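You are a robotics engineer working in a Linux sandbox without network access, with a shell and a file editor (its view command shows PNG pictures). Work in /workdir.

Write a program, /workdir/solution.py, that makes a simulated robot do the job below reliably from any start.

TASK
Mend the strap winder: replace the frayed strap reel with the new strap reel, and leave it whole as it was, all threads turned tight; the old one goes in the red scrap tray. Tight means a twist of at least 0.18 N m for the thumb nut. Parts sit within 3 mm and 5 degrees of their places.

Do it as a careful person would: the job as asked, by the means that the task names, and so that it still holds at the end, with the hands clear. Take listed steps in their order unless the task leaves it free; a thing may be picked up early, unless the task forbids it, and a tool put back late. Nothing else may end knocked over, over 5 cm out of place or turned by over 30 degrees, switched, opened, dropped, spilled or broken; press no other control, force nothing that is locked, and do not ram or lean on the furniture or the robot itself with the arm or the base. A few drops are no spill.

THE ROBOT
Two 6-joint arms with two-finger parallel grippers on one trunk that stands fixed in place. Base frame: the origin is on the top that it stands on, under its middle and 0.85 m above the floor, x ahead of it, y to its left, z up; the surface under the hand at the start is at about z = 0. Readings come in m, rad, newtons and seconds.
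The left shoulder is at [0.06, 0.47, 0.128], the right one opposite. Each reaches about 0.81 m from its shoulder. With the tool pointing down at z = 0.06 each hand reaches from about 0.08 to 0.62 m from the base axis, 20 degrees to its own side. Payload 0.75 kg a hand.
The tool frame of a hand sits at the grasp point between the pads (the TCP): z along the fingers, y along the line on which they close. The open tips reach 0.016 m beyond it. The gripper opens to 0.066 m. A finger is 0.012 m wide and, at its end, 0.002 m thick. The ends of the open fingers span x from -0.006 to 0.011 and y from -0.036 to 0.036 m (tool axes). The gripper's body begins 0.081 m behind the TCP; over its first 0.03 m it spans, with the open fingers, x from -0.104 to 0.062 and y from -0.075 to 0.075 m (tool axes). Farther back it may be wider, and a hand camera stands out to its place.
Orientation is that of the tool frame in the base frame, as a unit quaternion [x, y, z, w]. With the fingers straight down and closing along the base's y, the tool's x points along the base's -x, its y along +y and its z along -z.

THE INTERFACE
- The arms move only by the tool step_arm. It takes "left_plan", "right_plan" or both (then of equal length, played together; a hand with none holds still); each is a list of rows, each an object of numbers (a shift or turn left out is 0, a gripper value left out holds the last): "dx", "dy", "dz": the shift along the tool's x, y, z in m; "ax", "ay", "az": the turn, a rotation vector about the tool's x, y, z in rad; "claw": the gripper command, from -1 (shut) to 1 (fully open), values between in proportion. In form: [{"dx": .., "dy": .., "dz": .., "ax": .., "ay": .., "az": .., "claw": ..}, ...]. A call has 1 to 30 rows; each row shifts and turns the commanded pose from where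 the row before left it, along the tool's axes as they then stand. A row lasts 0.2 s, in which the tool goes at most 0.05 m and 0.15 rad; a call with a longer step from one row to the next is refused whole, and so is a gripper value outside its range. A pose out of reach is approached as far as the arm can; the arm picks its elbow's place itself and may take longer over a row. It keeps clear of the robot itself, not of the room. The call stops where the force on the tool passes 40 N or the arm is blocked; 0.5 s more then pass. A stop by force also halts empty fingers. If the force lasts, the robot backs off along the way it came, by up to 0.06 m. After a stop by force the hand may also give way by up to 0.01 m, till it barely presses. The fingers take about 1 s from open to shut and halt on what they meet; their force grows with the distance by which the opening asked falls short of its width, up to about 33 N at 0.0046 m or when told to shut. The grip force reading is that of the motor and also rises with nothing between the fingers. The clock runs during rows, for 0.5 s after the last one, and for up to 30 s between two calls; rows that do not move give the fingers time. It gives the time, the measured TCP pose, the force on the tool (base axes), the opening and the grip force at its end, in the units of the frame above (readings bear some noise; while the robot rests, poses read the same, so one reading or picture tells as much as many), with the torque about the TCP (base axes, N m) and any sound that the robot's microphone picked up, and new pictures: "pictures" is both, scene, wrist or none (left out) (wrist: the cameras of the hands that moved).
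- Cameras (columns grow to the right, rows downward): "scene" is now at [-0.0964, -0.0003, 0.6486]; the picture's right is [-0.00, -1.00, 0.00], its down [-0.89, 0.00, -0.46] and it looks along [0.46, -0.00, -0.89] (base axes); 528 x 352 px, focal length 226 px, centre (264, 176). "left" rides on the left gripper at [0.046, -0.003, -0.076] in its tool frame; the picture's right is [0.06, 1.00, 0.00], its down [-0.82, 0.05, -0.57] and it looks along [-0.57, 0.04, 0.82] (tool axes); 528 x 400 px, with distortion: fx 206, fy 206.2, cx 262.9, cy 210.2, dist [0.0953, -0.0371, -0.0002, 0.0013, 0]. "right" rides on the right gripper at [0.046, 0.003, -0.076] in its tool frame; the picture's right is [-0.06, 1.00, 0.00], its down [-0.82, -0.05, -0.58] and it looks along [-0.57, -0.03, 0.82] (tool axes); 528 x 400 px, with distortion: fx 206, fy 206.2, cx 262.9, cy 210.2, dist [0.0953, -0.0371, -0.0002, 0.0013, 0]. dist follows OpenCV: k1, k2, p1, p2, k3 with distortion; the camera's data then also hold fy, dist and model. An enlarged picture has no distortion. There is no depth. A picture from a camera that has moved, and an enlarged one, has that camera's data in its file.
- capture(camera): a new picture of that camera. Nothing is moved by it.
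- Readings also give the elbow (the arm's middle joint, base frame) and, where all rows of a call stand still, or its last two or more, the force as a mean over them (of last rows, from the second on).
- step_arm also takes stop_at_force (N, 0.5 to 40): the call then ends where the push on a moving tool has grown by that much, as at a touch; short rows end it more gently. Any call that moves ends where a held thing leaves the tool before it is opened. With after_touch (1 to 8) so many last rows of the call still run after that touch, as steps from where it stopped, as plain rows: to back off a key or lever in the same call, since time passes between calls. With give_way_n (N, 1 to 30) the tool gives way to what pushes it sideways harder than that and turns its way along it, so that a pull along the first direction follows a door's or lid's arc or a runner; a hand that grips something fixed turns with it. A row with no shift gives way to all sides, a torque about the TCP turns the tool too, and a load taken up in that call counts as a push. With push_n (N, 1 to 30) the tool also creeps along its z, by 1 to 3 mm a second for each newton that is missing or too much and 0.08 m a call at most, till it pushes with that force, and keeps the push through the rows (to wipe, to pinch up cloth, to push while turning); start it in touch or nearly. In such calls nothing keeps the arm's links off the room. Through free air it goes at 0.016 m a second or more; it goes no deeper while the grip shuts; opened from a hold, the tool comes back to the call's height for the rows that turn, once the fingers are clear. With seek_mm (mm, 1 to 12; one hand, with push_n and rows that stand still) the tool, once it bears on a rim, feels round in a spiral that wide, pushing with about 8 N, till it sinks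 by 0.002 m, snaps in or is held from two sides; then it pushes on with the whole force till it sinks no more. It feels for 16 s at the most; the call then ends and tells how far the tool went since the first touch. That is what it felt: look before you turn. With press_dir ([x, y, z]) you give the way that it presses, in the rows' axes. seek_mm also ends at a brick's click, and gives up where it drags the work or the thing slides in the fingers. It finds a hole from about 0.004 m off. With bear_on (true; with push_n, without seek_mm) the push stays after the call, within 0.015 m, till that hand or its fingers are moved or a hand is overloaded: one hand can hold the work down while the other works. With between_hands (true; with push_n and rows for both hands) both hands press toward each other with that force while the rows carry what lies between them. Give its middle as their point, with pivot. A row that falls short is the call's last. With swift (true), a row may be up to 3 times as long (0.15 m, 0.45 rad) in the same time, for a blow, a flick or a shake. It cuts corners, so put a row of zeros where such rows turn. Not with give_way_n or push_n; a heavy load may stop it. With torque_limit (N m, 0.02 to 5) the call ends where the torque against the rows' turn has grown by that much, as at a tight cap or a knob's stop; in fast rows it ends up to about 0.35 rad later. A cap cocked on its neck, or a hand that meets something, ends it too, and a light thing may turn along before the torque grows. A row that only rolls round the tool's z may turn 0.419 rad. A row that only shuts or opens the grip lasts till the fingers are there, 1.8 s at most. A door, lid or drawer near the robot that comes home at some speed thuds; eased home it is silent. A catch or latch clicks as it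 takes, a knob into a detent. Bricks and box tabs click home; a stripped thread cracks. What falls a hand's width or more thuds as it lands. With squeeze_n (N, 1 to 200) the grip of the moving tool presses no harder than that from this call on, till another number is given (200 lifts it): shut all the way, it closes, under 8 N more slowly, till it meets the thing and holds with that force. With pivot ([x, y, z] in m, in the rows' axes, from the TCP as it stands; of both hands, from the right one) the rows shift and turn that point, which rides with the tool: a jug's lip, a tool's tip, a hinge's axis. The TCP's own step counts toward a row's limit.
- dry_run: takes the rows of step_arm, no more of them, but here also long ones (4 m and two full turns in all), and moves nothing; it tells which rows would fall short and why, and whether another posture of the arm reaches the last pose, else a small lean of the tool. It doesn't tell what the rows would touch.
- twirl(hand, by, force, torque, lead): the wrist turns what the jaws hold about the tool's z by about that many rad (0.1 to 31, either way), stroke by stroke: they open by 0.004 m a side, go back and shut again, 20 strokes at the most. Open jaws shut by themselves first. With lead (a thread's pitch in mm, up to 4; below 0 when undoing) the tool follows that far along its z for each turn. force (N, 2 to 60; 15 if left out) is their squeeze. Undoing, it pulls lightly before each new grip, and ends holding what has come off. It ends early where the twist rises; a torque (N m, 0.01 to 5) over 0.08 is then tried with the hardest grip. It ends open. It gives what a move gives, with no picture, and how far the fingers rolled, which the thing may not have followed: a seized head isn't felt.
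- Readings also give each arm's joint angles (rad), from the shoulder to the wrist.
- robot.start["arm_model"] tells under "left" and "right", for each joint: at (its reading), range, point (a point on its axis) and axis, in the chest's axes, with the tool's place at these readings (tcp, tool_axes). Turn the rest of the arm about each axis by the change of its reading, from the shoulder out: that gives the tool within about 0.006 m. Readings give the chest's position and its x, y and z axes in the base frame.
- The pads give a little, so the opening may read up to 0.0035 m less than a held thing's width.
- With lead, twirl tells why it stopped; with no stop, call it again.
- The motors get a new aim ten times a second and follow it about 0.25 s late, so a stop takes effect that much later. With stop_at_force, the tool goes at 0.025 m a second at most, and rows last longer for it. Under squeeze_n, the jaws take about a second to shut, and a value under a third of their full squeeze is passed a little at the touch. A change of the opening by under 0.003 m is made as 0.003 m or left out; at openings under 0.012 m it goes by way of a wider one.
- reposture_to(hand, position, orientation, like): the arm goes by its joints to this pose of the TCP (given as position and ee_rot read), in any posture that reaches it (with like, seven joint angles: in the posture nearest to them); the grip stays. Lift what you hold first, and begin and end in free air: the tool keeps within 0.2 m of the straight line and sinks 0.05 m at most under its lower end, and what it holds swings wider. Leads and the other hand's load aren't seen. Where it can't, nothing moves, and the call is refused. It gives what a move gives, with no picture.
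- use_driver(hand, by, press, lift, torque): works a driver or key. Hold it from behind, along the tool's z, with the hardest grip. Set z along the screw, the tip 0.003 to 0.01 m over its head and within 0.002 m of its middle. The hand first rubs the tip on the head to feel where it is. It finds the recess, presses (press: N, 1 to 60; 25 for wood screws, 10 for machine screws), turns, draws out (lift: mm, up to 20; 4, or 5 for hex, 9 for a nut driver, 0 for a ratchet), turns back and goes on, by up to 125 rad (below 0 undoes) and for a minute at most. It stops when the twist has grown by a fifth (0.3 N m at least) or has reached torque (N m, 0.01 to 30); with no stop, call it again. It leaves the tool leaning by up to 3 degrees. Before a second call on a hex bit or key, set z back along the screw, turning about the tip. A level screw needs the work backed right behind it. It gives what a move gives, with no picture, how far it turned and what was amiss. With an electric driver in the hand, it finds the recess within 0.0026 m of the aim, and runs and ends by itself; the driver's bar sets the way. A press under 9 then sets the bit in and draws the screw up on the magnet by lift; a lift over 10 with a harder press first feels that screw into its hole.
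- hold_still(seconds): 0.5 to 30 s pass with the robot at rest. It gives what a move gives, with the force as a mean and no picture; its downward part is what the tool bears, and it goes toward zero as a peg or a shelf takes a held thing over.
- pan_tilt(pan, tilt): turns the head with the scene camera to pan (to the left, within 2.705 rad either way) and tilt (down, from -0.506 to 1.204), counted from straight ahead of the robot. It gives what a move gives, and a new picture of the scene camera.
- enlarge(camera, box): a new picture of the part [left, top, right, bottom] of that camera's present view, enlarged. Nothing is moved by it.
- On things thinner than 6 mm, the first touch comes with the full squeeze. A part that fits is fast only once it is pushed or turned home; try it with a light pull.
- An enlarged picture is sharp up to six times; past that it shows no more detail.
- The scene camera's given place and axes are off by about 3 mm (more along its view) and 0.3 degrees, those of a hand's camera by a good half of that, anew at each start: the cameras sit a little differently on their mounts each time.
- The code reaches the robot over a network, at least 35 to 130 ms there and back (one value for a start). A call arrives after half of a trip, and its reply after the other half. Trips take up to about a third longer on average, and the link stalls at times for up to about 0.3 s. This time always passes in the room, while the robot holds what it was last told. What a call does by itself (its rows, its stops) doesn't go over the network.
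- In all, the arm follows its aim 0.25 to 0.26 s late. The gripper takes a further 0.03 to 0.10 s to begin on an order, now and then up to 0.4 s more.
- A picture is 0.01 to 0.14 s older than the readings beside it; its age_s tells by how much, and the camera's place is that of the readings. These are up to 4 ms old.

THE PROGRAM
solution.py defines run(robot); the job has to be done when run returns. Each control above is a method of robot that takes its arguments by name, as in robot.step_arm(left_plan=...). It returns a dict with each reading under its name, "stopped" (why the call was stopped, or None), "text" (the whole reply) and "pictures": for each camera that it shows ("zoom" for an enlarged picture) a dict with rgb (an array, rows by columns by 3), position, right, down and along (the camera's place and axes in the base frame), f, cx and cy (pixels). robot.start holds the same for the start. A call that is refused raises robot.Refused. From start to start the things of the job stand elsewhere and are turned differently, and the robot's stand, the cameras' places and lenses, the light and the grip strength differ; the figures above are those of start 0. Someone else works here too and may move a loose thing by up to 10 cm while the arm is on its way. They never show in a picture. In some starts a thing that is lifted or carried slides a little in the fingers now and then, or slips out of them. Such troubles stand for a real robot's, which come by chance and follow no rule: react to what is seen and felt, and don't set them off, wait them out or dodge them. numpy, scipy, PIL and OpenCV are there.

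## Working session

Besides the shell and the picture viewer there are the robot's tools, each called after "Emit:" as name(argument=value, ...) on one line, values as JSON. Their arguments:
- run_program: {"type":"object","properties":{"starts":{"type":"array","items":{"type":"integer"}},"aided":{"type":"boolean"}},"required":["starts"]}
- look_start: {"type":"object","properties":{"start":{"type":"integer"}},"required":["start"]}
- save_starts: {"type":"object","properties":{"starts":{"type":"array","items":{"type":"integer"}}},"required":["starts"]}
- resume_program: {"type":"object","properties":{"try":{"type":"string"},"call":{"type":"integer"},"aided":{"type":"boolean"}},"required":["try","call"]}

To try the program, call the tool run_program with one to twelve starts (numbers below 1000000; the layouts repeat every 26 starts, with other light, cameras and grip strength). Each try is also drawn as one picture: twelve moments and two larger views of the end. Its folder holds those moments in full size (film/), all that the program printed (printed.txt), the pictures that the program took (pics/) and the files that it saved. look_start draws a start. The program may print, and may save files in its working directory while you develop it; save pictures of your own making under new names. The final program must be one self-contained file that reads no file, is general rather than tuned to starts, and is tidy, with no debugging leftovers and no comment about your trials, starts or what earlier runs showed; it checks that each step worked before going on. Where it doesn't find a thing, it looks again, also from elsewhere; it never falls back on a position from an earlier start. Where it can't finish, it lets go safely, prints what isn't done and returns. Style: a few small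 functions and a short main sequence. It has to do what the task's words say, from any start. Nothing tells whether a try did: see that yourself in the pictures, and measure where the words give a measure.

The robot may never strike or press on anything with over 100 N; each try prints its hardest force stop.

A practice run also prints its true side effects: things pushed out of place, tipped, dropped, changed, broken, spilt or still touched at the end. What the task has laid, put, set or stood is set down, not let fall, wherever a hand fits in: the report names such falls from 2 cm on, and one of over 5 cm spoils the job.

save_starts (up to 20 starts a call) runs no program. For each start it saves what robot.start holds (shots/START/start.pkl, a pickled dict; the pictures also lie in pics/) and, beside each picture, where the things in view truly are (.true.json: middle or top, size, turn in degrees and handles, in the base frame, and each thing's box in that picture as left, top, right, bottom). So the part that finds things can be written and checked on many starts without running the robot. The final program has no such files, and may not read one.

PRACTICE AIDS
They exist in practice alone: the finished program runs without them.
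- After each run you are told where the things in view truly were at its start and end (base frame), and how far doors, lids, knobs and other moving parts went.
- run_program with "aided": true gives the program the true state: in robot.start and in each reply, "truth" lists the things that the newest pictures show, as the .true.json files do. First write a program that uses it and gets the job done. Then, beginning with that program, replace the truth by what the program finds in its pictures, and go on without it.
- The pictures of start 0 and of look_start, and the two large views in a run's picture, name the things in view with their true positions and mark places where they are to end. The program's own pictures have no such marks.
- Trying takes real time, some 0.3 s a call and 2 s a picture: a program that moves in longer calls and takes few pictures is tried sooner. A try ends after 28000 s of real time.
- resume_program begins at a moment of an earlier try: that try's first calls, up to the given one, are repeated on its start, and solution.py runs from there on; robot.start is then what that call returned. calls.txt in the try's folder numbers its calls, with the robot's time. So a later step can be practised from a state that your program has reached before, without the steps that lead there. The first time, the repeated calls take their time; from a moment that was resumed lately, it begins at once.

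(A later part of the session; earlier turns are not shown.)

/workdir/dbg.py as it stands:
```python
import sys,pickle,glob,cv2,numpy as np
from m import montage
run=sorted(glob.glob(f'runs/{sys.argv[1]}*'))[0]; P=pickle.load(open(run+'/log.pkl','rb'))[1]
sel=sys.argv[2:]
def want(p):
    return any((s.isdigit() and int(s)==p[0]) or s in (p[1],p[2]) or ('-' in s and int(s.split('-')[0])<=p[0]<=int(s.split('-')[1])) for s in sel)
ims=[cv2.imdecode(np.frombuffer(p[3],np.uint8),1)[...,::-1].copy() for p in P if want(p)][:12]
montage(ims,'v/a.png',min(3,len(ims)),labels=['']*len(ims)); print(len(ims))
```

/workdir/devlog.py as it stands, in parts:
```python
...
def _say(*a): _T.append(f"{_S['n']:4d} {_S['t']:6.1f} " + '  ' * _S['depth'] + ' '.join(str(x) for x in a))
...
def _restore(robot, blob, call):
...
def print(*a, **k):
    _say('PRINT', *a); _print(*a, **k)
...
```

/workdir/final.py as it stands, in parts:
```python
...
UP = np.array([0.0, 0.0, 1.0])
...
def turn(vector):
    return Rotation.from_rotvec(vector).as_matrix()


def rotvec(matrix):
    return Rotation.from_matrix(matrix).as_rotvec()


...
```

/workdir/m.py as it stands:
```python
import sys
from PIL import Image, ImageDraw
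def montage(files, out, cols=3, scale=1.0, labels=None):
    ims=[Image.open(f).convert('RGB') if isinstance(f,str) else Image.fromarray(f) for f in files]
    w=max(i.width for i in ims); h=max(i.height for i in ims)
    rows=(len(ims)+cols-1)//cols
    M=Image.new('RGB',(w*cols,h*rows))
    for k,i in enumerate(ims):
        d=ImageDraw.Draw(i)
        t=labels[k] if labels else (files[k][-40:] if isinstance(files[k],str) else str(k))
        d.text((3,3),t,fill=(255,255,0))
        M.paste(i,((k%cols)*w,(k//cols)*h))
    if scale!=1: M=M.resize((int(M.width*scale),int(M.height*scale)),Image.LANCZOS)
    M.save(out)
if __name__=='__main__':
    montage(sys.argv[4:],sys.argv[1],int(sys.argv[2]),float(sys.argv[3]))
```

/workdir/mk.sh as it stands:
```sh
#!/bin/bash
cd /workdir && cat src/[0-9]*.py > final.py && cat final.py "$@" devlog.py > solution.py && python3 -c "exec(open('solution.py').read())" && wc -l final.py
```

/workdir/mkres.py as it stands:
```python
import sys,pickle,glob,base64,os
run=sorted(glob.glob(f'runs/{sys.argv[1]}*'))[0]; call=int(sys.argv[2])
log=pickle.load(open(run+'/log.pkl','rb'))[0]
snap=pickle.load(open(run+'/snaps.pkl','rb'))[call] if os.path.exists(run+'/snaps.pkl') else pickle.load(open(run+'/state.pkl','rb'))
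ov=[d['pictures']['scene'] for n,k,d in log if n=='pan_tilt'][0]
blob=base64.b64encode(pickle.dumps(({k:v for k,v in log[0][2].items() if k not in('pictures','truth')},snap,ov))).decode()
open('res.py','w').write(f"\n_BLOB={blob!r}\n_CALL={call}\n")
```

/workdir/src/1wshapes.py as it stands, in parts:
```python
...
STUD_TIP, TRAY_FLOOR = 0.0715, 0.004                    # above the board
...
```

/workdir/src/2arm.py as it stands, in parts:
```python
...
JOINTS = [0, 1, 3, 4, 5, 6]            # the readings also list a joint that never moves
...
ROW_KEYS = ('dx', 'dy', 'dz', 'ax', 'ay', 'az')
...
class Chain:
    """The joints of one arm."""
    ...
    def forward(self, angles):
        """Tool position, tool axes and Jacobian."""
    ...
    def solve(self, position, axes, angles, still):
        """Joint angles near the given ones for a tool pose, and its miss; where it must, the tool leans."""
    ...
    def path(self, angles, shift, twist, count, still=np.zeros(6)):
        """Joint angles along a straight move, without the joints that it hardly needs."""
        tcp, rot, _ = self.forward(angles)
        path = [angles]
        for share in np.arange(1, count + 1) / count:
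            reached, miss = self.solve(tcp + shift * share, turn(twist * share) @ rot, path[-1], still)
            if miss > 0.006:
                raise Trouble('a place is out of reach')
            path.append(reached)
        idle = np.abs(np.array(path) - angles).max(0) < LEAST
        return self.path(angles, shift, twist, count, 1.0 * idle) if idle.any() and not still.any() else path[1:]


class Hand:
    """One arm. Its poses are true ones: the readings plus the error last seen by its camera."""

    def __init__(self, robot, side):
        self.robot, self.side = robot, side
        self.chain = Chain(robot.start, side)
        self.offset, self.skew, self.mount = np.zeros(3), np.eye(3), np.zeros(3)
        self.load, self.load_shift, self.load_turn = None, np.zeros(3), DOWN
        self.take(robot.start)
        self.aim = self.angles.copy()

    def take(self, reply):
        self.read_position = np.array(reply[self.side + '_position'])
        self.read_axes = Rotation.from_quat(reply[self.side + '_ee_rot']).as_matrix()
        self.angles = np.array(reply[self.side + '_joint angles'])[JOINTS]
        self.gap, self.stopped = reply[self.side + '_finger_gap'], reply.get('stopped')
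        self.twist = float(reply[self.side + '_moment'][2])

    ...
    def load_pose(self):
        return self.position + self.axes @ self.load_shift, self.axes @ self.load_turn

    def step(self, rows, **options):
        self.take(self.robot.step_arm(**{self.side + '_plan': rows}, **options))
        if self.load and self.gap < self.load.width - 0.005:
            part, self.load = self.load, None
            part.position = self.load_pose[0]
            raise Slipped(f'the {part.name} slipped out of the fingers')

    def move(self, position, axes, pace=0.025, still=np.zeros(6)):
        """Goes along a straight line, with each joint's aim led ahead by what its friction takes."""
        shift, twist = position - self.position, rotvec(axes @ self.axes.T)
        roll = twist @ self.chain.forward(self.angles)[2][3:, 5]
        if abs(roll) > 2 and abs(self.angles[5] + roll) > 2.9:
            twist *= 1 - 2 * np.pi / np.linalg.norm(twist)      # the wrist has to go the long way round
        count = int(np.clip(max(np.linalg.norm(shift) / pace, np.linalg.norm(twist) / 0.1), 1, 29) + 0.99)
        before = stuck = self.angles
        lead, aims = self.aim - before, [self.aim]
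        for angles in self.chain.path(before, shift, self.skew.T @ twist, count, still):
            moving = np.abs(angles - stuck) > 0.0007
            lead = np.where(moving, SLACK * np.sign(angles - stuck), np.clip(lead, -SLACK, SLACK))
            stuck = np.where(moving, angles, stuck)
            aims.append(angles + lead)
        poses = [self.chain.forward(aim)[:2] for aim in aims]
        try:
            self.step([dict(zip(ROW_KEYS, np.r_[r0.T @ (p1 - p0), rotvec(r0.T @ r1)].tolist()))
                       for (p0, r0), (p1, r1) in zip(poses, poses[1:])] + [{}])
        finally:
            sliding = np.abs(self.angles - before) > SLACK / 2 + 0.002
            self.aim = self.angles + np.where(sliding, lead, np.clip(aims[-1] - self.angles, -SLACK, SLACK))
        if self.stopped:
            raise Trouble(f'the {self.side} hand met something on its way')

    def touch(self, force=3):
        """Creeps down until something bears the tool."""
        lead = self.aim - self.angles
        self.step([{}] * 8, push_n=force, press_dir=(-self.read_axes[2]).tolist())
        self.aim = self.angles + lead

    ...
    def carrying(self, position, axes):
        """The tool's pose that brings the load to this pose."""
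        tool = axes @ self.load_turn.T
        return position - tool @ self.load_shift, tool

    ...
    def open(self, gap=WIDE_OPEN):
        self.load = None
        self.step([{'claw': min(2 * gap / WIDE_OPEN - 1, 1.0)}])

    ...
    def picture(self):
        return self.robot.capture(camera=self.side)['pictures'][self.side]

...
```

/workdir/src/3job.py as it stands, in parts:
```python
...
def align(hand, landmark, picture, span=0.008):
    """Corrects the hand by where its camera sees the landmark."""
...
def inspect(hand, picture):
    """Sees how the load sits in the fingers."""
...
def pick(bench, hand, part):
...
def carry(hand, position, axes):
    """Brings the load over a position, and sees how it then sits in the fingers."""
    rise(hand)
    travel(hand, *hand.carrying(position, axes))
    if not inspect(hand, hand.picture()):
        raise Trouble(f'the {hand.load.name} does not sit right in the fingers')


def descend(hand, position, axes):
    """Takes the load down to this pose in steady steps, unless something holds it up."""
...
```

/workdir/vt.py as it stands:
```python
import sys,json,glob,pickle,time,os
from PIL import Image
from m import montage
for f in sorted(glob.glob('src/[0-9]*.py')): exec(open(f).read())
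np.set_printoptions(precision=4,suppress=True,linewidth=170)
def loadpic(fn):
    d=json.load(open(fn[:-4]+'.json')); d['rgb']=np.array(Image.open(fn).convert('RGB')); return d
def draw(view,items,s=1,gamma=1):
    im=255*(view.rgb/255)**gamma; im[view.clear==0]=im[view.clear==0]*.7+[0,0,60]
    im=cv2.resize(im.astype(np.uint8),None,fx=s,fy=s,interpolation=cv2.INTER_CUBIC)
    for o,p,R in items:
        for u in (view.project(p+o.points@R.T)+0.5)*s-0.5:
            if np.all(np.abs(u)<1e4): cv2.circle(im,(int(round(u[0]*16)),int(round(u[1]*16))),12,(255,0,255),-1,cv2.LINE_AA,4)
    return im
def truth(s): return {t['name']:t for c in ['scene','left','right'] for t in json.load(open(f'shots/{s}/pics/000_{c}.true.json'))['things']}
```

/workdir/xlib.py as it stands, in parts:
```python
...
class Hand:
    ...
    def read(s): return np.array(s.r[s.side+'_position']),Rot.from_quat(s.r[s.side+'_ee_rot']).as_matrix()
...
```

```bash
cd /workdir && cat > t19.py <<'E'
exec(open('vt.py').read())
run=sorted(glob.glob(f'runs/{sys.argv[1]}*'))[0]; lo,hi=int(sys.argv[2]),int(sys.argv[3])
L=pickle.load(open(run+'/log.pkl','rb'))[0]; st=L[0][2]
C=Chain(st,'right'); A=lambda d:np.array(d['right_joint angles'])[JOINTS]
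np.set_printoptions(precision=1); prev=st
for i,(n,kw,d) in enumerate(L):
    if 'right_plan' not in kw: continue
    if lo<=i<hi:
        a=A(prev); p0,R,J=C.forward(a); p=p0
        for r in kw['right_plan']:
            p=p+R@[r.get(k,0) for k in ROW_KEYS[:3]]; R=R@turn([r.get(k,0) for k in ROW_KEYS[3:]])
        dq=np.linalg.solve(J,np.r_[p-p0,rotvec(R@C.forward(a)[1].T)]); dp=np.array(d['right_position'])-prev['right_position']
        ideal=np.linalg.solve(J,[0,0,dp[2],0,0,0])
        print(i,'PUSH' if 'push_n' in kw else 'cmd ',((ideal if 'push_n' in kw else dq)[:5]*1000).round(),'moved',((A(d)-a)[:5]*1000).round(),'dp',dp*1000,np.array(d['right_ft_force']))
    prev=d
E
python3 t19.py 018_start1/ 233 282 2>/dev/null || (sed -i "s|sorted(glob.glob(f'runs/{sys.argv\[1\]}\*'))\[0\]|'runs/'+sys.argv[1]|" t19.py; python3 t19.py 018_start1 233 282)
```

```text
233 cmd  [ -221. -1793.  3501.    23. -1535.] moved [-264. -487.  875.    7. -218.] dp [  75.2 -164.9   -3.3] [2.7 5.  0.1]
235 cmd  [ 12.  -1.  28.   9. -32.] moved [  4.   0.  21.   3. -26.] dp [-2.   1.4 -5.9] [3.  4.7 0.8]
236 cmd  [ -0.  -1.  42.   2. -50.] moved [  0.  -2.  42.   6. -47.] dp [ -1.6  -0.3 -12.3] [2.4 5.1 0.7]
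237 cmd  [ -0.  27.  26.  -6. -36.] moved [  0.   5.  22.  -7. -39.] dp [ 2.   0.6 -8.6] [-0.1  0.5  2.3]
238 cmd  [  0.  -0.  18.   6. -20.] moved [  2.   0.  23.   3. -19.] dp [-1.9 -1.4 -7.6] [0.7 0.  1.4]
240 cmd  [ 0. -0. -0. -4. -4.] moved [ 0.  2.  2.  2. -7.] dp [ 0.5  0.5 -0.3] [0.8 0.2 1. ]
241 PUSH [ -0.   4.  10.   0. -14.] moved [  0.   0.  16.   0. -23.] dp [ 0.2  0.9 -5. ] [0.4 0.1 6. ]
242 cmd  [-11. -37. -86.  11. 118.] moved [ -2.  -7. -75.   7. 110.] dp [-2.6 -1.1 25.2] [ 0.3  1.  -2.5]
243 cmd  [ -5.  -2.  57.   2. -65.] moved [ -7.   0.  26.   9. -42.] dp [ 3.1  0.6 -7.1] [2.6 3.4 0.4]
244 cmd  [ 11.  31.  20.  -8. -23.] moved [  3.  14.  17.  -7. -26.] dp [ -0.2   0.1 -11.8] [ 0.9 -0.1  0.3]
246 PUSH [ -0.   6.  14.   0. -20.] moved [  0.   5.  14.  -2. -23.] dp [ 0.8  0.1 -6.9] [ 0.  -0.8  3.5]
247 cmd  [ -0. -55. -66.   4.  90.] moved [  0. -28. -52.   2.  91.] dp [-2.8 -2.7 28.8] [ 0.   0.3 -3.4]
248 cmd  [ -0.  29.  40.  -3. -50.] moved [  0.  13.  14.   0. -47.] dp [  3.3   4.6 -10.2] [0.4 0.8 1.5]
249 cmd  [  0.  -1.  38.   0. -36.] moved [  0.   0.  35.   0. -35.] dp [ -1.3  -1.9 -10.4] [0.4 0.1 1.2]
251 cmd  [-0. -0.  0. -5. -0.] moved [ 0.  1.  1. -2.  2.] dp [-0.2 -0.4 -0.3] [-0.1 -1.4  0.5]
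252 cmd  [-0. -0. -0. -4. -2.] moved [ 0.  0.  0. -9. -2.] dp [ 1.4 -0.8 -0.4] [ 0.  -0.2  0.2]
253 cmd  [ 0. -0.  0.  6. -1.] moved [ 2.  0.  0.  2. -2.] dp [ 0.1  0.5 -0.1] [-0.7 -0.1  1.2]
254 cmd  [-0. -0. -0.  3.  1.] moved [0. 2. 0. 9. 0.] dp [-1.7  0.8 -1. ] [-0.9 -1.5  0.3]
255 PUSH [ -0.   5.  12.   0. -17.] moved [  0.   5.  11.   0. -24.] dp [ 1.   1.3 -5.7] [ 0.7 -0.4  6.3]
256 cmd  [  0. -44. -77.  -8. 108.] moved [  0. -15. -61.  -7. 101.] dp [-1.5 -3.8 25.1] [ 0.1 -0.5 -1.7]
257 cmd  [  0.  -2.  57.   6. -68.] moved [  0.   0.  17.   5. -49.] dp [ 2.4  5.3 -4.5] [0.9 2.6 1.2]
259 cmd  [ -0. -13.  21.   1.  -8.] moved [ 0.  0. 25.  0. -8.] dp [-2.2 -3.8 -7.4] [ 2.9  4.9 -0.7]
260 cmd  [-0. -0. -0.  3. -1.] moved [ 0. -2.  1.  3. -4.] dp [-0.7  0.2  0. ] [ 3.5  4.4 -0.9]
261 cmd  [-0. -0. -0. -1. -2.] moved [0. 0. 2. 0. 0.] dp [-0.1  0.   0.1] [ 3.3  4.1 -0.4]
262 cmd  [-0. -0. -0. -3. -3.] moved [ 0. -2.  0.  0. -5.] dp [0.3 0.5 0.5] [2.5 4.4 0.2]
263 PUSH [ -0.   7.  21.   1. -28.] moved [  0.   0.  35.   0. -51.] dp [ 0.4  0.8 -9.7] [1.4 2.2 1.1]
264 cmd  [ -0.  -5. -96.  -8. 123.] moved [  0.   0. -75. -10. 115.] dp [-0.2 -3.7 21.6] [-1.3 -1.2 -2. ]
265 cmd  [  0.  27.  37.   7. -46.] moved [  0.  18.   5.   0. -33.] dp [  2.4   4.4 -10.3] [0.4 1.  0.3]
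266 cmd  [ -0.  -1.  29.   2. -28.] moved [  0.   1.  30.   9. -31.] dp [-1.9 -0.1 -9.1] [0.5 0.4 1.1]
268 cmd  [-0. -0.  0. -7.  0.] moved [ 0.  0.  2.  0. -2.] dp [-0.3 -0.4 -1.1] [ 0.4 -0.1  0.9]
269 cmd  [-0. -0. -0. -4. -4.] moved [ 0.  2.  1. -9. -3.] dp [ 1.8 -0.6 -1.2] [-0.9 -0.5  0.8]
270 cmd  [-0. -0.  0.  8.  0.] moved [0. 2. 0. 9. 3.] dp [-2.1  0.4 -0.2] [-1.6 -2.7 -0.2]
271 cmd  [-0. -0.  0. -7. -4.] moved [ 0.  0.  0. -4. -5.] dp [ 1.3  0.4 -0.5] [-0.2  0.2  0.3]
272 PUSH [ -0.   3.   7.   0. -10.] moved [  2.   3.   7.   0. -19.] dp [ 0.8  1.5 -3.3] [0.8 0.  4.8]
273 cmd  [-11. -44. -69.   8. 105.] moved [ -5. -17. -59.   5. 103.] dp [-1.7 -4.4 26. ] [-0.7  1.  -2. ]
274 cmd  [ -0.  -2.  57.   1. -66.] moved [  0.  -2.  33.   0. -54.] dp [ 1.5  1.5 -9.9] [ 3.   2.6 -0.4]
275 cmd  [ -0.  29.  14.   3. -17.] moved [  0.  11.  14.   4. -21.] dp [-0.4  1.2 -8.3] [0.4 1.6 1.8]
277 cmd  [ 0. -0. -0. -7. 11.] moved [ 0.  0.  7. -5.  1.] dp [-0.4 -2.5 -2.3] [0.5 1.2 0.1]
278 cmd  [-0. -0. -0.  4. -7.] moved [0. 1. 2. 0. 6.] dp [-0.6 -1.1 -0.7] [-1.8 -2.9 -0.4]
279 cmd  [-0. -0. -0.  2. -9.] moved [  0.   0.  -2.   0. -13.] dp [ 1.2  2.  -0.4] [ 0.4 -0.6  0.9]
280 cmd  [-0. -0. -0.  1.  6.] moved [0. 0. 2. 1. 0.] dp [-0.2  0.  -0.2] [0.8 1.5 1.3]
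281 PUSH [ -0.   8.  20.   1. -28.] moved [ -2.  11.  17.   2. -29.] dp [ 0.7  0.2 -9.8] [0.1 1.9 2. ]
```

```bash
cd /workdir && python3 - <<'E'
def sub(f,a,b):
    s=open(f).read(); assert a in s,(f,a); open(f,'w').write(s.replace(a,b))
A='src/2arm.py'
sub(A,"            if miss > 0.006:","            if miss > 0.006 and not still.any():")
sub(A,'''        poses = [self.chain.forward(aim)[:2] for aim in aims]
        try:
            self.step([dict(zip(ROW_KEYS, np.r_[r0.T @ (p1 - p0), rotvec(r0.T @ r1)].tolist()))
                       for (p0, r0), (p1, r1) in zip(poses, poses[1:])] + [{}])
''','''        try:
            self.step(self.chain.rows(aims) + [{}])
''')
sub(A,'''

class Hand:''','''
    def rows(self, path):
        poses = [self.forward(angles)[:2] for angles in path]
        return [dict(zip(ROW_KEYS, np.r_[r0.T @ (p1 - p0), rotvec(r0.T @ r1)].tolist()))
                for (p0, r0), (p1, r1) in zip(poses, poses[1:])]


class Hand:''')
sub(A,'''    def touch(self, force=3):
        """Creeps down until something bears the tool."""
        lead = self.aim - self.angles
        self.step([{}] * 8, push_n=force, press_dir=(-self.read_axes[2]).tolist())
''','''    def touch(self, radius=0.0):
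        """Creeps down until something bears the tool; the wrist may take it round a circle meanwhile."""
        lead, round_ = self.aim - self.angles, np.linspace(0, 2 * np.pi, 11)
        circle = np.zeros((13, 6))
        circle[1:-1, 3:5] = np.c_[np.cos(round_), np.sin(round_)] @ np.linalg.inv(self.chain.forward(self.angles)[2][:2, 3:5]).T
        self.step(self.chain.rows(self.angles + radius * circle), push_n=3, press_dir=(-self.read_axes[2]).tolist())
''')
E
grep -n "fit_and_tighten_nut" runs/018_start1/trace.txt
cat > e12.py <<'E'
def run(robot):
    b=_restore(robot,_BLOB,_CALL); H=hand=b.right; H.take(robot.start); nut=b.nut
    tip,axes=b.winder.position+UP*STUD_TIP,b.winder.axes
    def tr(tag):
        p=H.picture(); t=_S['truth']; a=H.load_pose[0]-tip; inspect(H,p); align(H,b.winder,p)
        _say('RES',tag,'read',a*1000,'seen',(H.load_pose[0]-tip)*1000,'true',(np.array(t['thumb nut']['centre'])-t['winder case']['centre']-[0,.019,.0445])*1000,'tilt',t['thumb nut']['tilt'])
    pick(b,H,nut); carry(H,tip,axes)
    for method in ('seek','circle'):
        for off in [(2,0),(-2,0),(0,2),(0,-2),(2,2),(-2,-2)]:
            t=tip+np.r_[off,0]/1000
            hand.move(*hand.carrying(t + UP * 0.03, axes), 0.008); descend(H,t+UP*.006,axes); tr(f'{method} {off} above')
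            if method=='seek':
                t0=_S['t']; H.step([{}]*5,push_n=4,seek_mm=9); H.aim=H.angles.copy(); _say('RES time',_S['t']-t0)
            else:
                for r in (0,.002,.003,.004,.005):
                    H.touch(r)
                    if H.load_pose[0][2]<tip[2]-.0035: break
                _say('RES radius',r)
            tr('     end'); H.move(H.position+UP*.012,H.axes,.004)
E
sed -i "s|run=.*glob.*; call|run='runs/'+sys.argv[1]; call|" mkres.py; python3 - <<'E'
import pickle; print(list(pickle.load(open('/workdir/runs/018_start1/snaps.pkl','rb'))))
E
```

```text
254: 211  317.0 fit_and_tighten_nut 
[0, 12, 71, 95, 146, 183, 211, 340, 342, 343]
```

```bash
cd /workdir && python3 mkres.py 018_start1 211 && ./mk.sh res.py e12.py
```

```text
927 final.py
```

Emit:
resume_program(try="018_start1", call=211, aided=true)

```text
start 1: the program ran to its end; ended at 556 s after 124 calls; force stops 0; side effects: winder nut is still touched; picture: runs/019_start1/film.png
truly, at the start (base frame, m): new strap reel middle [0.36, -0.307, 0.027], turned 139.0 degrees; winder cover middle [0.313, -0.08, 0.056], turned -90.0 degrees; thumb nut middle [0.313, -0.061, 0.076], turned -90.0 degrees; red scrap tray top [0.345, 0.12, 0.013], turned -90.0 degrees; stain spray trigger middle [0.453, 0.103, 0.183], turned to -0.0 degrees (shut 0.0, open 18.0); stain spray middle [0.485, 0.108, 0.118], turned -170.0 degrees; scrap tray middle [0.345, 0.12, 0.02], turned -90.0 degrees; sprayer pump handle middle [0.58, -0.03, 0.241], slid to 0.0 (shut 0.0, open 0.09); winder case middle [0.313, -0.08, 0.045], turned -90.0 degrees; winder board middle [0.283, -0.08, 0.012], turned -90.0 degrees; rechargeable battery middle [0.448, -0.21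, 0.025], turned -90.0 degrees; rechargeable battery middle [0.46, -0.18, 0.025], turned -90.0 degrees; rechargeable battery middle [0.448, -0.27, 0.025], turned -90.0 degrees; rechargeable battery middle [0.46, -0.24, 0.025], turned -90.0 degrees; sprayer trigger button middle [0.58, -0.088, 0.21], slid to -0.0 (shut 0.0, open 0.004); pressure sprayer middle [0.58, -0.037, 0.105], turned 90.0 degrees
truly, at the end (base frame, m): new strap reel middle [0.312, -0.062, 0.031], turned 139.0 degrees; winder cover middle [0.312, -0.081, 0.056], turned -90.0 degrees; thumb nut middle [0.31, -0.064, 0.094], turned 44.0 degrees; frayed strap reel middle [0.346, 0.119, 0.031], turned -90.0 degrees; red scrap tray top [0.345, 0.12, 0.013], turned -90.0 degrees; winder case middle [0.312, -0.081, 0.045], turned -90.0 degrees; winder board middle [0.283, -0.08, 0.012], turned -90.0 degrees; scrap tray middle [0.345, 0.12, 0.02], turned -90.0 degrees; rechargeable battery middle [0.448, -0.21, 0.025], turned -90.0 degrees; stain spray trigger middle [0.453, 0.103, 0.183], turned to -0.0 degrees (shut 0.0, open 18.0); rechargeable battery middle [0.46, -0.24, 0.025], turned -90.0 degrees; stain spray middle [0.485, 0.108, 0.118], turned -170.0 degrees; rechargeable battery middle [0.448, -0.27, 0.025], turned -90.0 degrees; pressure sprayer middle [0.58, -0.037, 0.105], turned 90.0 degrees; scrubbing brush middle [0.22, 0.52, 0.019], turned -70.0 degrees; strap winder leaflet middle [0.424, 0.428, 0.133], turned -90.0 degrees
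truly, parts that move: stain spray trigger turns from 0 (shut) to 18 (open) degrees: -0 at the start, -0 to -0 on the way, -0 at the end; sprayer pump handle slides from 0 (shut) to 90 (open) mm: 0 at the start, 0 to 0 on the way, 0 at the end; sprayer trigger button slides from 0 (shut) to 4 (open) mm: -0 at the start, -0 to -0 on the way, -0 at the end; grater drum turns from 0 (shut) to 360 (open) degrees: 0 at the start, 0 to 0 on the way, 0 at the end; soap flaker crank turns from 0 (shut) to 360 (open) degrees: 0 at the start, 0 to 0 on the way, 0 at the end; flake drawer slides from 0 (shut) to 80 (open) mm: 0 at the start, 0 to 0 on the way, 0 at the end; charger lid turns from 0 (shut) to 100 (open) degrees: -0 at the start, -0 to -0 on the way, -0 at the end
```

```bash
cd /workdir && grep "RES\|TEXT\|STOP\|Error" runs/019*/trace.txt | cut -c1-170; grep -m1 "carry" runs/019*/trace.txt
```

```text
 237  346.5 RES seek (2, 0) above read [ 4.5 -1.4  6.9] seen [ 4.6 -1.1  7.8] true [ 4.  -1.   8.5] tilt 2
 238  358.8 STOP stopped in row 5 (right hand): it sank and bears again, or is held from two sides; the commanded pose is now the measured one
 238  358.8 TEXT ['the right tool went since the first touch: [-0.0035, 0.0015, -0.0058]']
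 238  358.8 RES time 12.300000000000011
 239  358.8 RES      end read [ 1.1  1.  -6.8] seen [ 1.3  0.  -7.1] true [ 0.   0.  -6.5] tilt 0
 245  366.6 RES seek (-2, 0) above read [-3.2 -1.4  6.2] seen [-3.1 -0.4  6.8] true [-4.   0.   6.5] tilt 1
 246  384.9 TEXT ['the right tool went since the first touch: [-0.0089, -0.0026, -0.0044]']
 246  384.9 RES time 18.299999999999955
 247  384.9 RES      end read [-11.1  -0.9  -5.3] seen [-9.3 -0.3 -5.7] true [-12.    0.   -4.5] tilt 2
 252  391.8 RES seek (0, 2) above read [-0.3  2.5  5.9] seen [-2.4  1.5  6.7] true [-3.   2.   6.5] tilt 1
 253  409.9 TEXT ['the right tool went since the first touch: [-0.0088, -0.0029, -0.0042]']
 253  409.9 RES time 18.099999999999966
 254  409.9 RES      end read [-11.   -1.6  -4.8] seen [-11.4  -1.3  -5.2] true [-12.   -1.   -4.5] tilt 1
 259  416.9 RES seek (0, -2) above read [ 0.2 -4.5  5.2] seen [ 0.3 -4.8  5.3] true [ 0.  -4.   5.5] tilt 1
 260  427.9 STOP stopped in row 5 (right hand): it sank and bears again, or is held from two sides; the commanded pose is now the measured one
 260  427.9 TEXT ['the right tool went since the first touch: [-0.0004, 0.0045, -0.0056]']
 260  427.9 RES time 11.0
 261  427.9 RES      end read [ 0.6  0.6 -6.2] seen [ 0.9 -0.2 -6.6] true [ 0.   0.  -6.5] tilt 0
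 266  434.6 RES seek (2, 2) above read [2.2 2.1 7.3] seen [2.2 3.1 7.2] true [1.  3.  7.5] tilt 1
 267  443.2 STOP stopped in row 5 (right hand): it sank and bears again, or is held from two sides; the commanded pose is now the measured one
 267  443.2 TEXT ['the right tool went since the first touch: [-0.0017, -0.0033, -0.0057]']
 267  443.2 RES time 8.599999999999966
 268  443.2 RES      end read [ 0.9  0.6 -6.7] seen [ 0.9  0.1 -6.6] true [ 0.   0.  -6.5] tilt 0
 274  450.9 RES seek (-2, -2) above read [-2.6 -3.   7.3] seen [-2.  -2.3  7.4] true [-3.  -2.   7.5] tilt 1
 275  455.4 STOP stopped in row 5 (right hand): it sank and bears again, or is held from two sides; the commanded pose is now the measured one
 275  455.4 TEXT ['the right tool went since the first touch: [0.001, -0.0001, -0.0053]']
 275  455.4 RES time 4.5
 276  455.4 RES      end read [ 1.5  0.5 -6.5] seen [ 1.1  0.4 -6.7] true [ 0.   0.  -6.5] tilt 0
 282  463.4 RES circle (2, 0) above read [ 4.4 -2.   9.1] seen [ 5.1 -1.4  9.3] true [ 4.  -2.   9.5] tilt 2
 285  472.7 RES radius 0.003
 286  472.7 RES      end read [ 2.   0.6 -5.1] seen [ 1.5  0.5 -5.2] true [ 0.   1.  -4.5] tilt 2
 292  480.8 RES circle (-2, 0) above read [-1.6  2.6  8.3] seen [-1.5  1.8  7.6] true [-2.   2.   8.5] tilt 1
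 297  496.0 RES radius 0.005
 298  496.0 RES      end read [ 0.8  0.4 -2.2] seen [ 0.9  0.7 -1.7] true [ 0.   0.  -1.5] tilt 1
 304  503.7 RES circle (0, 2) above read [0.5 0.8 7. ] seen [0.5 0.5 7.2] true [0.  0.  7.5] tilt 0
 306  510.0 RES radius 0.002
 307  510.0 RES      end read [ 1.1  0.7 -6.4] seen [ 1.2  0.2 -6.5] true [ 0.   0.  -6.5] tilt 0
 312  517.0 RES circle (0, -2) above read [ 0.2 -2.6  5.1] seen [ 0.5 -2.   5.1] true [-1.  -2.   5.5] tilt 1
 313  520.3 RES radius 0
 314  520.3 RES      end read [ 1.6 -0.  -6.5] seen [ 1.2  0.4 -6.7] true [ 0.   0.  -6.5] tilt 0
 320  528.2 RES circle (2, 2) above read [2.  1.5 7.1] seen [2.5 1.4 6.8] true [1.  1.  7.5] tilt 1
 323  537.4 RES radius 0.003
 324  537.4 RES      end read [ 2.5  1.4 -6.8] seen [ 1.   0.5 -6.6] true [ 0.   0.  -6.5] tilt 0
 330  545.3 RES circle (-2, -2) above read [-2.1 -1.4  3.6] seen [-0.9 -0.9  3.5] true [-2.  -1.   3.5] tilt 1
 333  554.5 RES radius 0.003
 334  554.5 RES      end read [ 0.9 -0.2 -4.7] seen [ 0.9  0.4 -4.6] true [ 0.   0.  -4.5] tilt 1
 229  335.8 carry right [314.3 -60.7  80.5] 
```

```bash
cd /workdir && sed -n '254,280p' runs/018_start1/trace.txt | cut -c1-170; sed -i "s|run=sorted(glob.glob(f'runs/{sys.argv\[1\]}\*'))\[0\]|run='runs/'+sys.argv[1]|" dbg.py; python3 dbg.py 018_start1 212-224
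```

```text
 211  317.0 fit_and_tighten_nut 
 211  317.0   pick  right thumb nut
 212  319.4     mv r [203.7  47.7 137. ] err [-1.4  1.2  1.7] [ 0.1 -0.5  0.4] F [-1.5 -6.7 -2. ] gap 0.0631
 213  319.4     see sight NUT q0.91 s1.00 at [201.1  46.   10.7] d [-2.6 -1.8  1.1] rot [  0.1   0.9 -19.9] true [200.  48.   9.] y41.0 t0 
 215  322.5     mv r [203.6  46.   55.7] err [ 2.5  0.2 -0.2] [ 0.1 -0.4 -0.2] F [-0.6  0.1  1.4] gap 0.0541
 216  322.5     see sight NUT q0.03 s1.00 at [200.2  38.5  17.5] d [-0.8 -7.4  6.8] rot [ 0.1  0.3 -2.8] true [235. 106.   9.] y41.0 t0 FAIL
 217  324.9     mv r [206.1  46.2 137. ] err [ 0.9 -0.3 -3.8] [-0.5  0.2 -0.1] F [ 0.1 -0.8 -2.7] gap 0.0541
 218  325.9     mv r [201.1  46.  137. ] err [ 0.2  1.4 -0.9] [-0.1  0.1 -0.3] F [2.6 5.  0.6] gap 0.0541
 219  325.9     see sight NUT q0.32 s1.00 at [233.4  68.4  17.7] d [32.3 22.5  6.9] rot [-11.    1.5 -11.2] true [235. 106.   9.] y41.0 t0 FAIL
 219  325.9     find  right thumb nut [201.1  46.    9. ] 
 220  325.9       see find NUT q0.78 s1.00 at [235.9 108.1   9. ] d [34.8 62.1 -0. ] rot [-0.  0.  0.] true [235. 106.   9.] y41.0 t0 
 221  327.5     mv r [235.9 108.1 137. ] err [-15.4 -22.    3.4] [ 1.4 -0.2  0.2] F [-0.4 -3.7 -0.2] gap 0.0541
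 222  327.5     see sight NUT q0.90 s1.00 at [239.  106.9   8.9] d [ 3.2 -1.2 -0.1] rot [ -0.8   1.1 -16.8] true [235. 106.   9.] y41.0 t0 
 224  330.7     mv r [241.5 106.9  53.9] err [ 1.5 -3.  -1.9] [ 1.3 -0.2 -0.4] F [-2.7 -7.2  0.2] gap 0.0541
 225  330.7     see sight NUT q0.93 s1.00 at [239.3 106.9   9.4] d [ 0.3 -0.   0.5] rot [ 0.3 -0.1 11.5] true [235. 106.   9.] y41.0 t0 
 226  332.5     mv r [241.8 106.9  30.4] err [ 2.6 -0.1  0.4] [ 0.5 -0.2 -0.4] F [-0.8 -3.8  0.9] gap 0.0541
 227  333.5     mv r [241.8 106.9  30.4] err [-0.5 -1.6 -1.6] [-0.4 -0.   0.1] F [-0.1 -0.1  0.9] gap 0.0541
 228  334.5     mv r [241.8 106.9  30.4] err [-0.7  0.7 -3.7] [0.2 0.1 0.2] F [-0.9 -0.8  0.5] gap 0.0541
 229  335.5     mv r [241.8 106.9  30.4] err [-0.1  0.5  4.4] [ 0.5 -0.4  0.2] F [-0.5 -2.8  0.9] gap 0.0541
 230  336.5     mv r [241.8 106.9  30.4] err [-1.2 -1.5 -4. ] [-0.2  0.1 -0.1] F [-1.3 -5.7  0.5] gap 0.0541
 231  337.6     shut 0.0319 28.2 Mz 0.06 at [241.5 104.6  26.2]
 231  337.6   screw_on  right
 231  337.6     slip_over_stud  right
 231  337.6       carry right [314.3 -60.7  80.5] 
 232  340.4         mv r [241.5 104.6 137. ] err [ 0.2 -1.6  2.1] [ 8.2 -2.1 -0.3] F [2.7 7.7 0.8] gap 0.0319
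 233  342.8         mv r [316.5 -62.9 137. ] err [ 0.5  1.  -1.2] [0.1 0.5 0.1] F [2.7 5.  0.1] gap 0.0319
 234  342.8         see inspect NUT q1.00 s0.77 at [316.7 -62.3 118.5] d [ 2.1 -2.7 -0.5] rot [-0.8 -0.3 13.9] true [314. -63. 120.] y44.0 t1 
5
```

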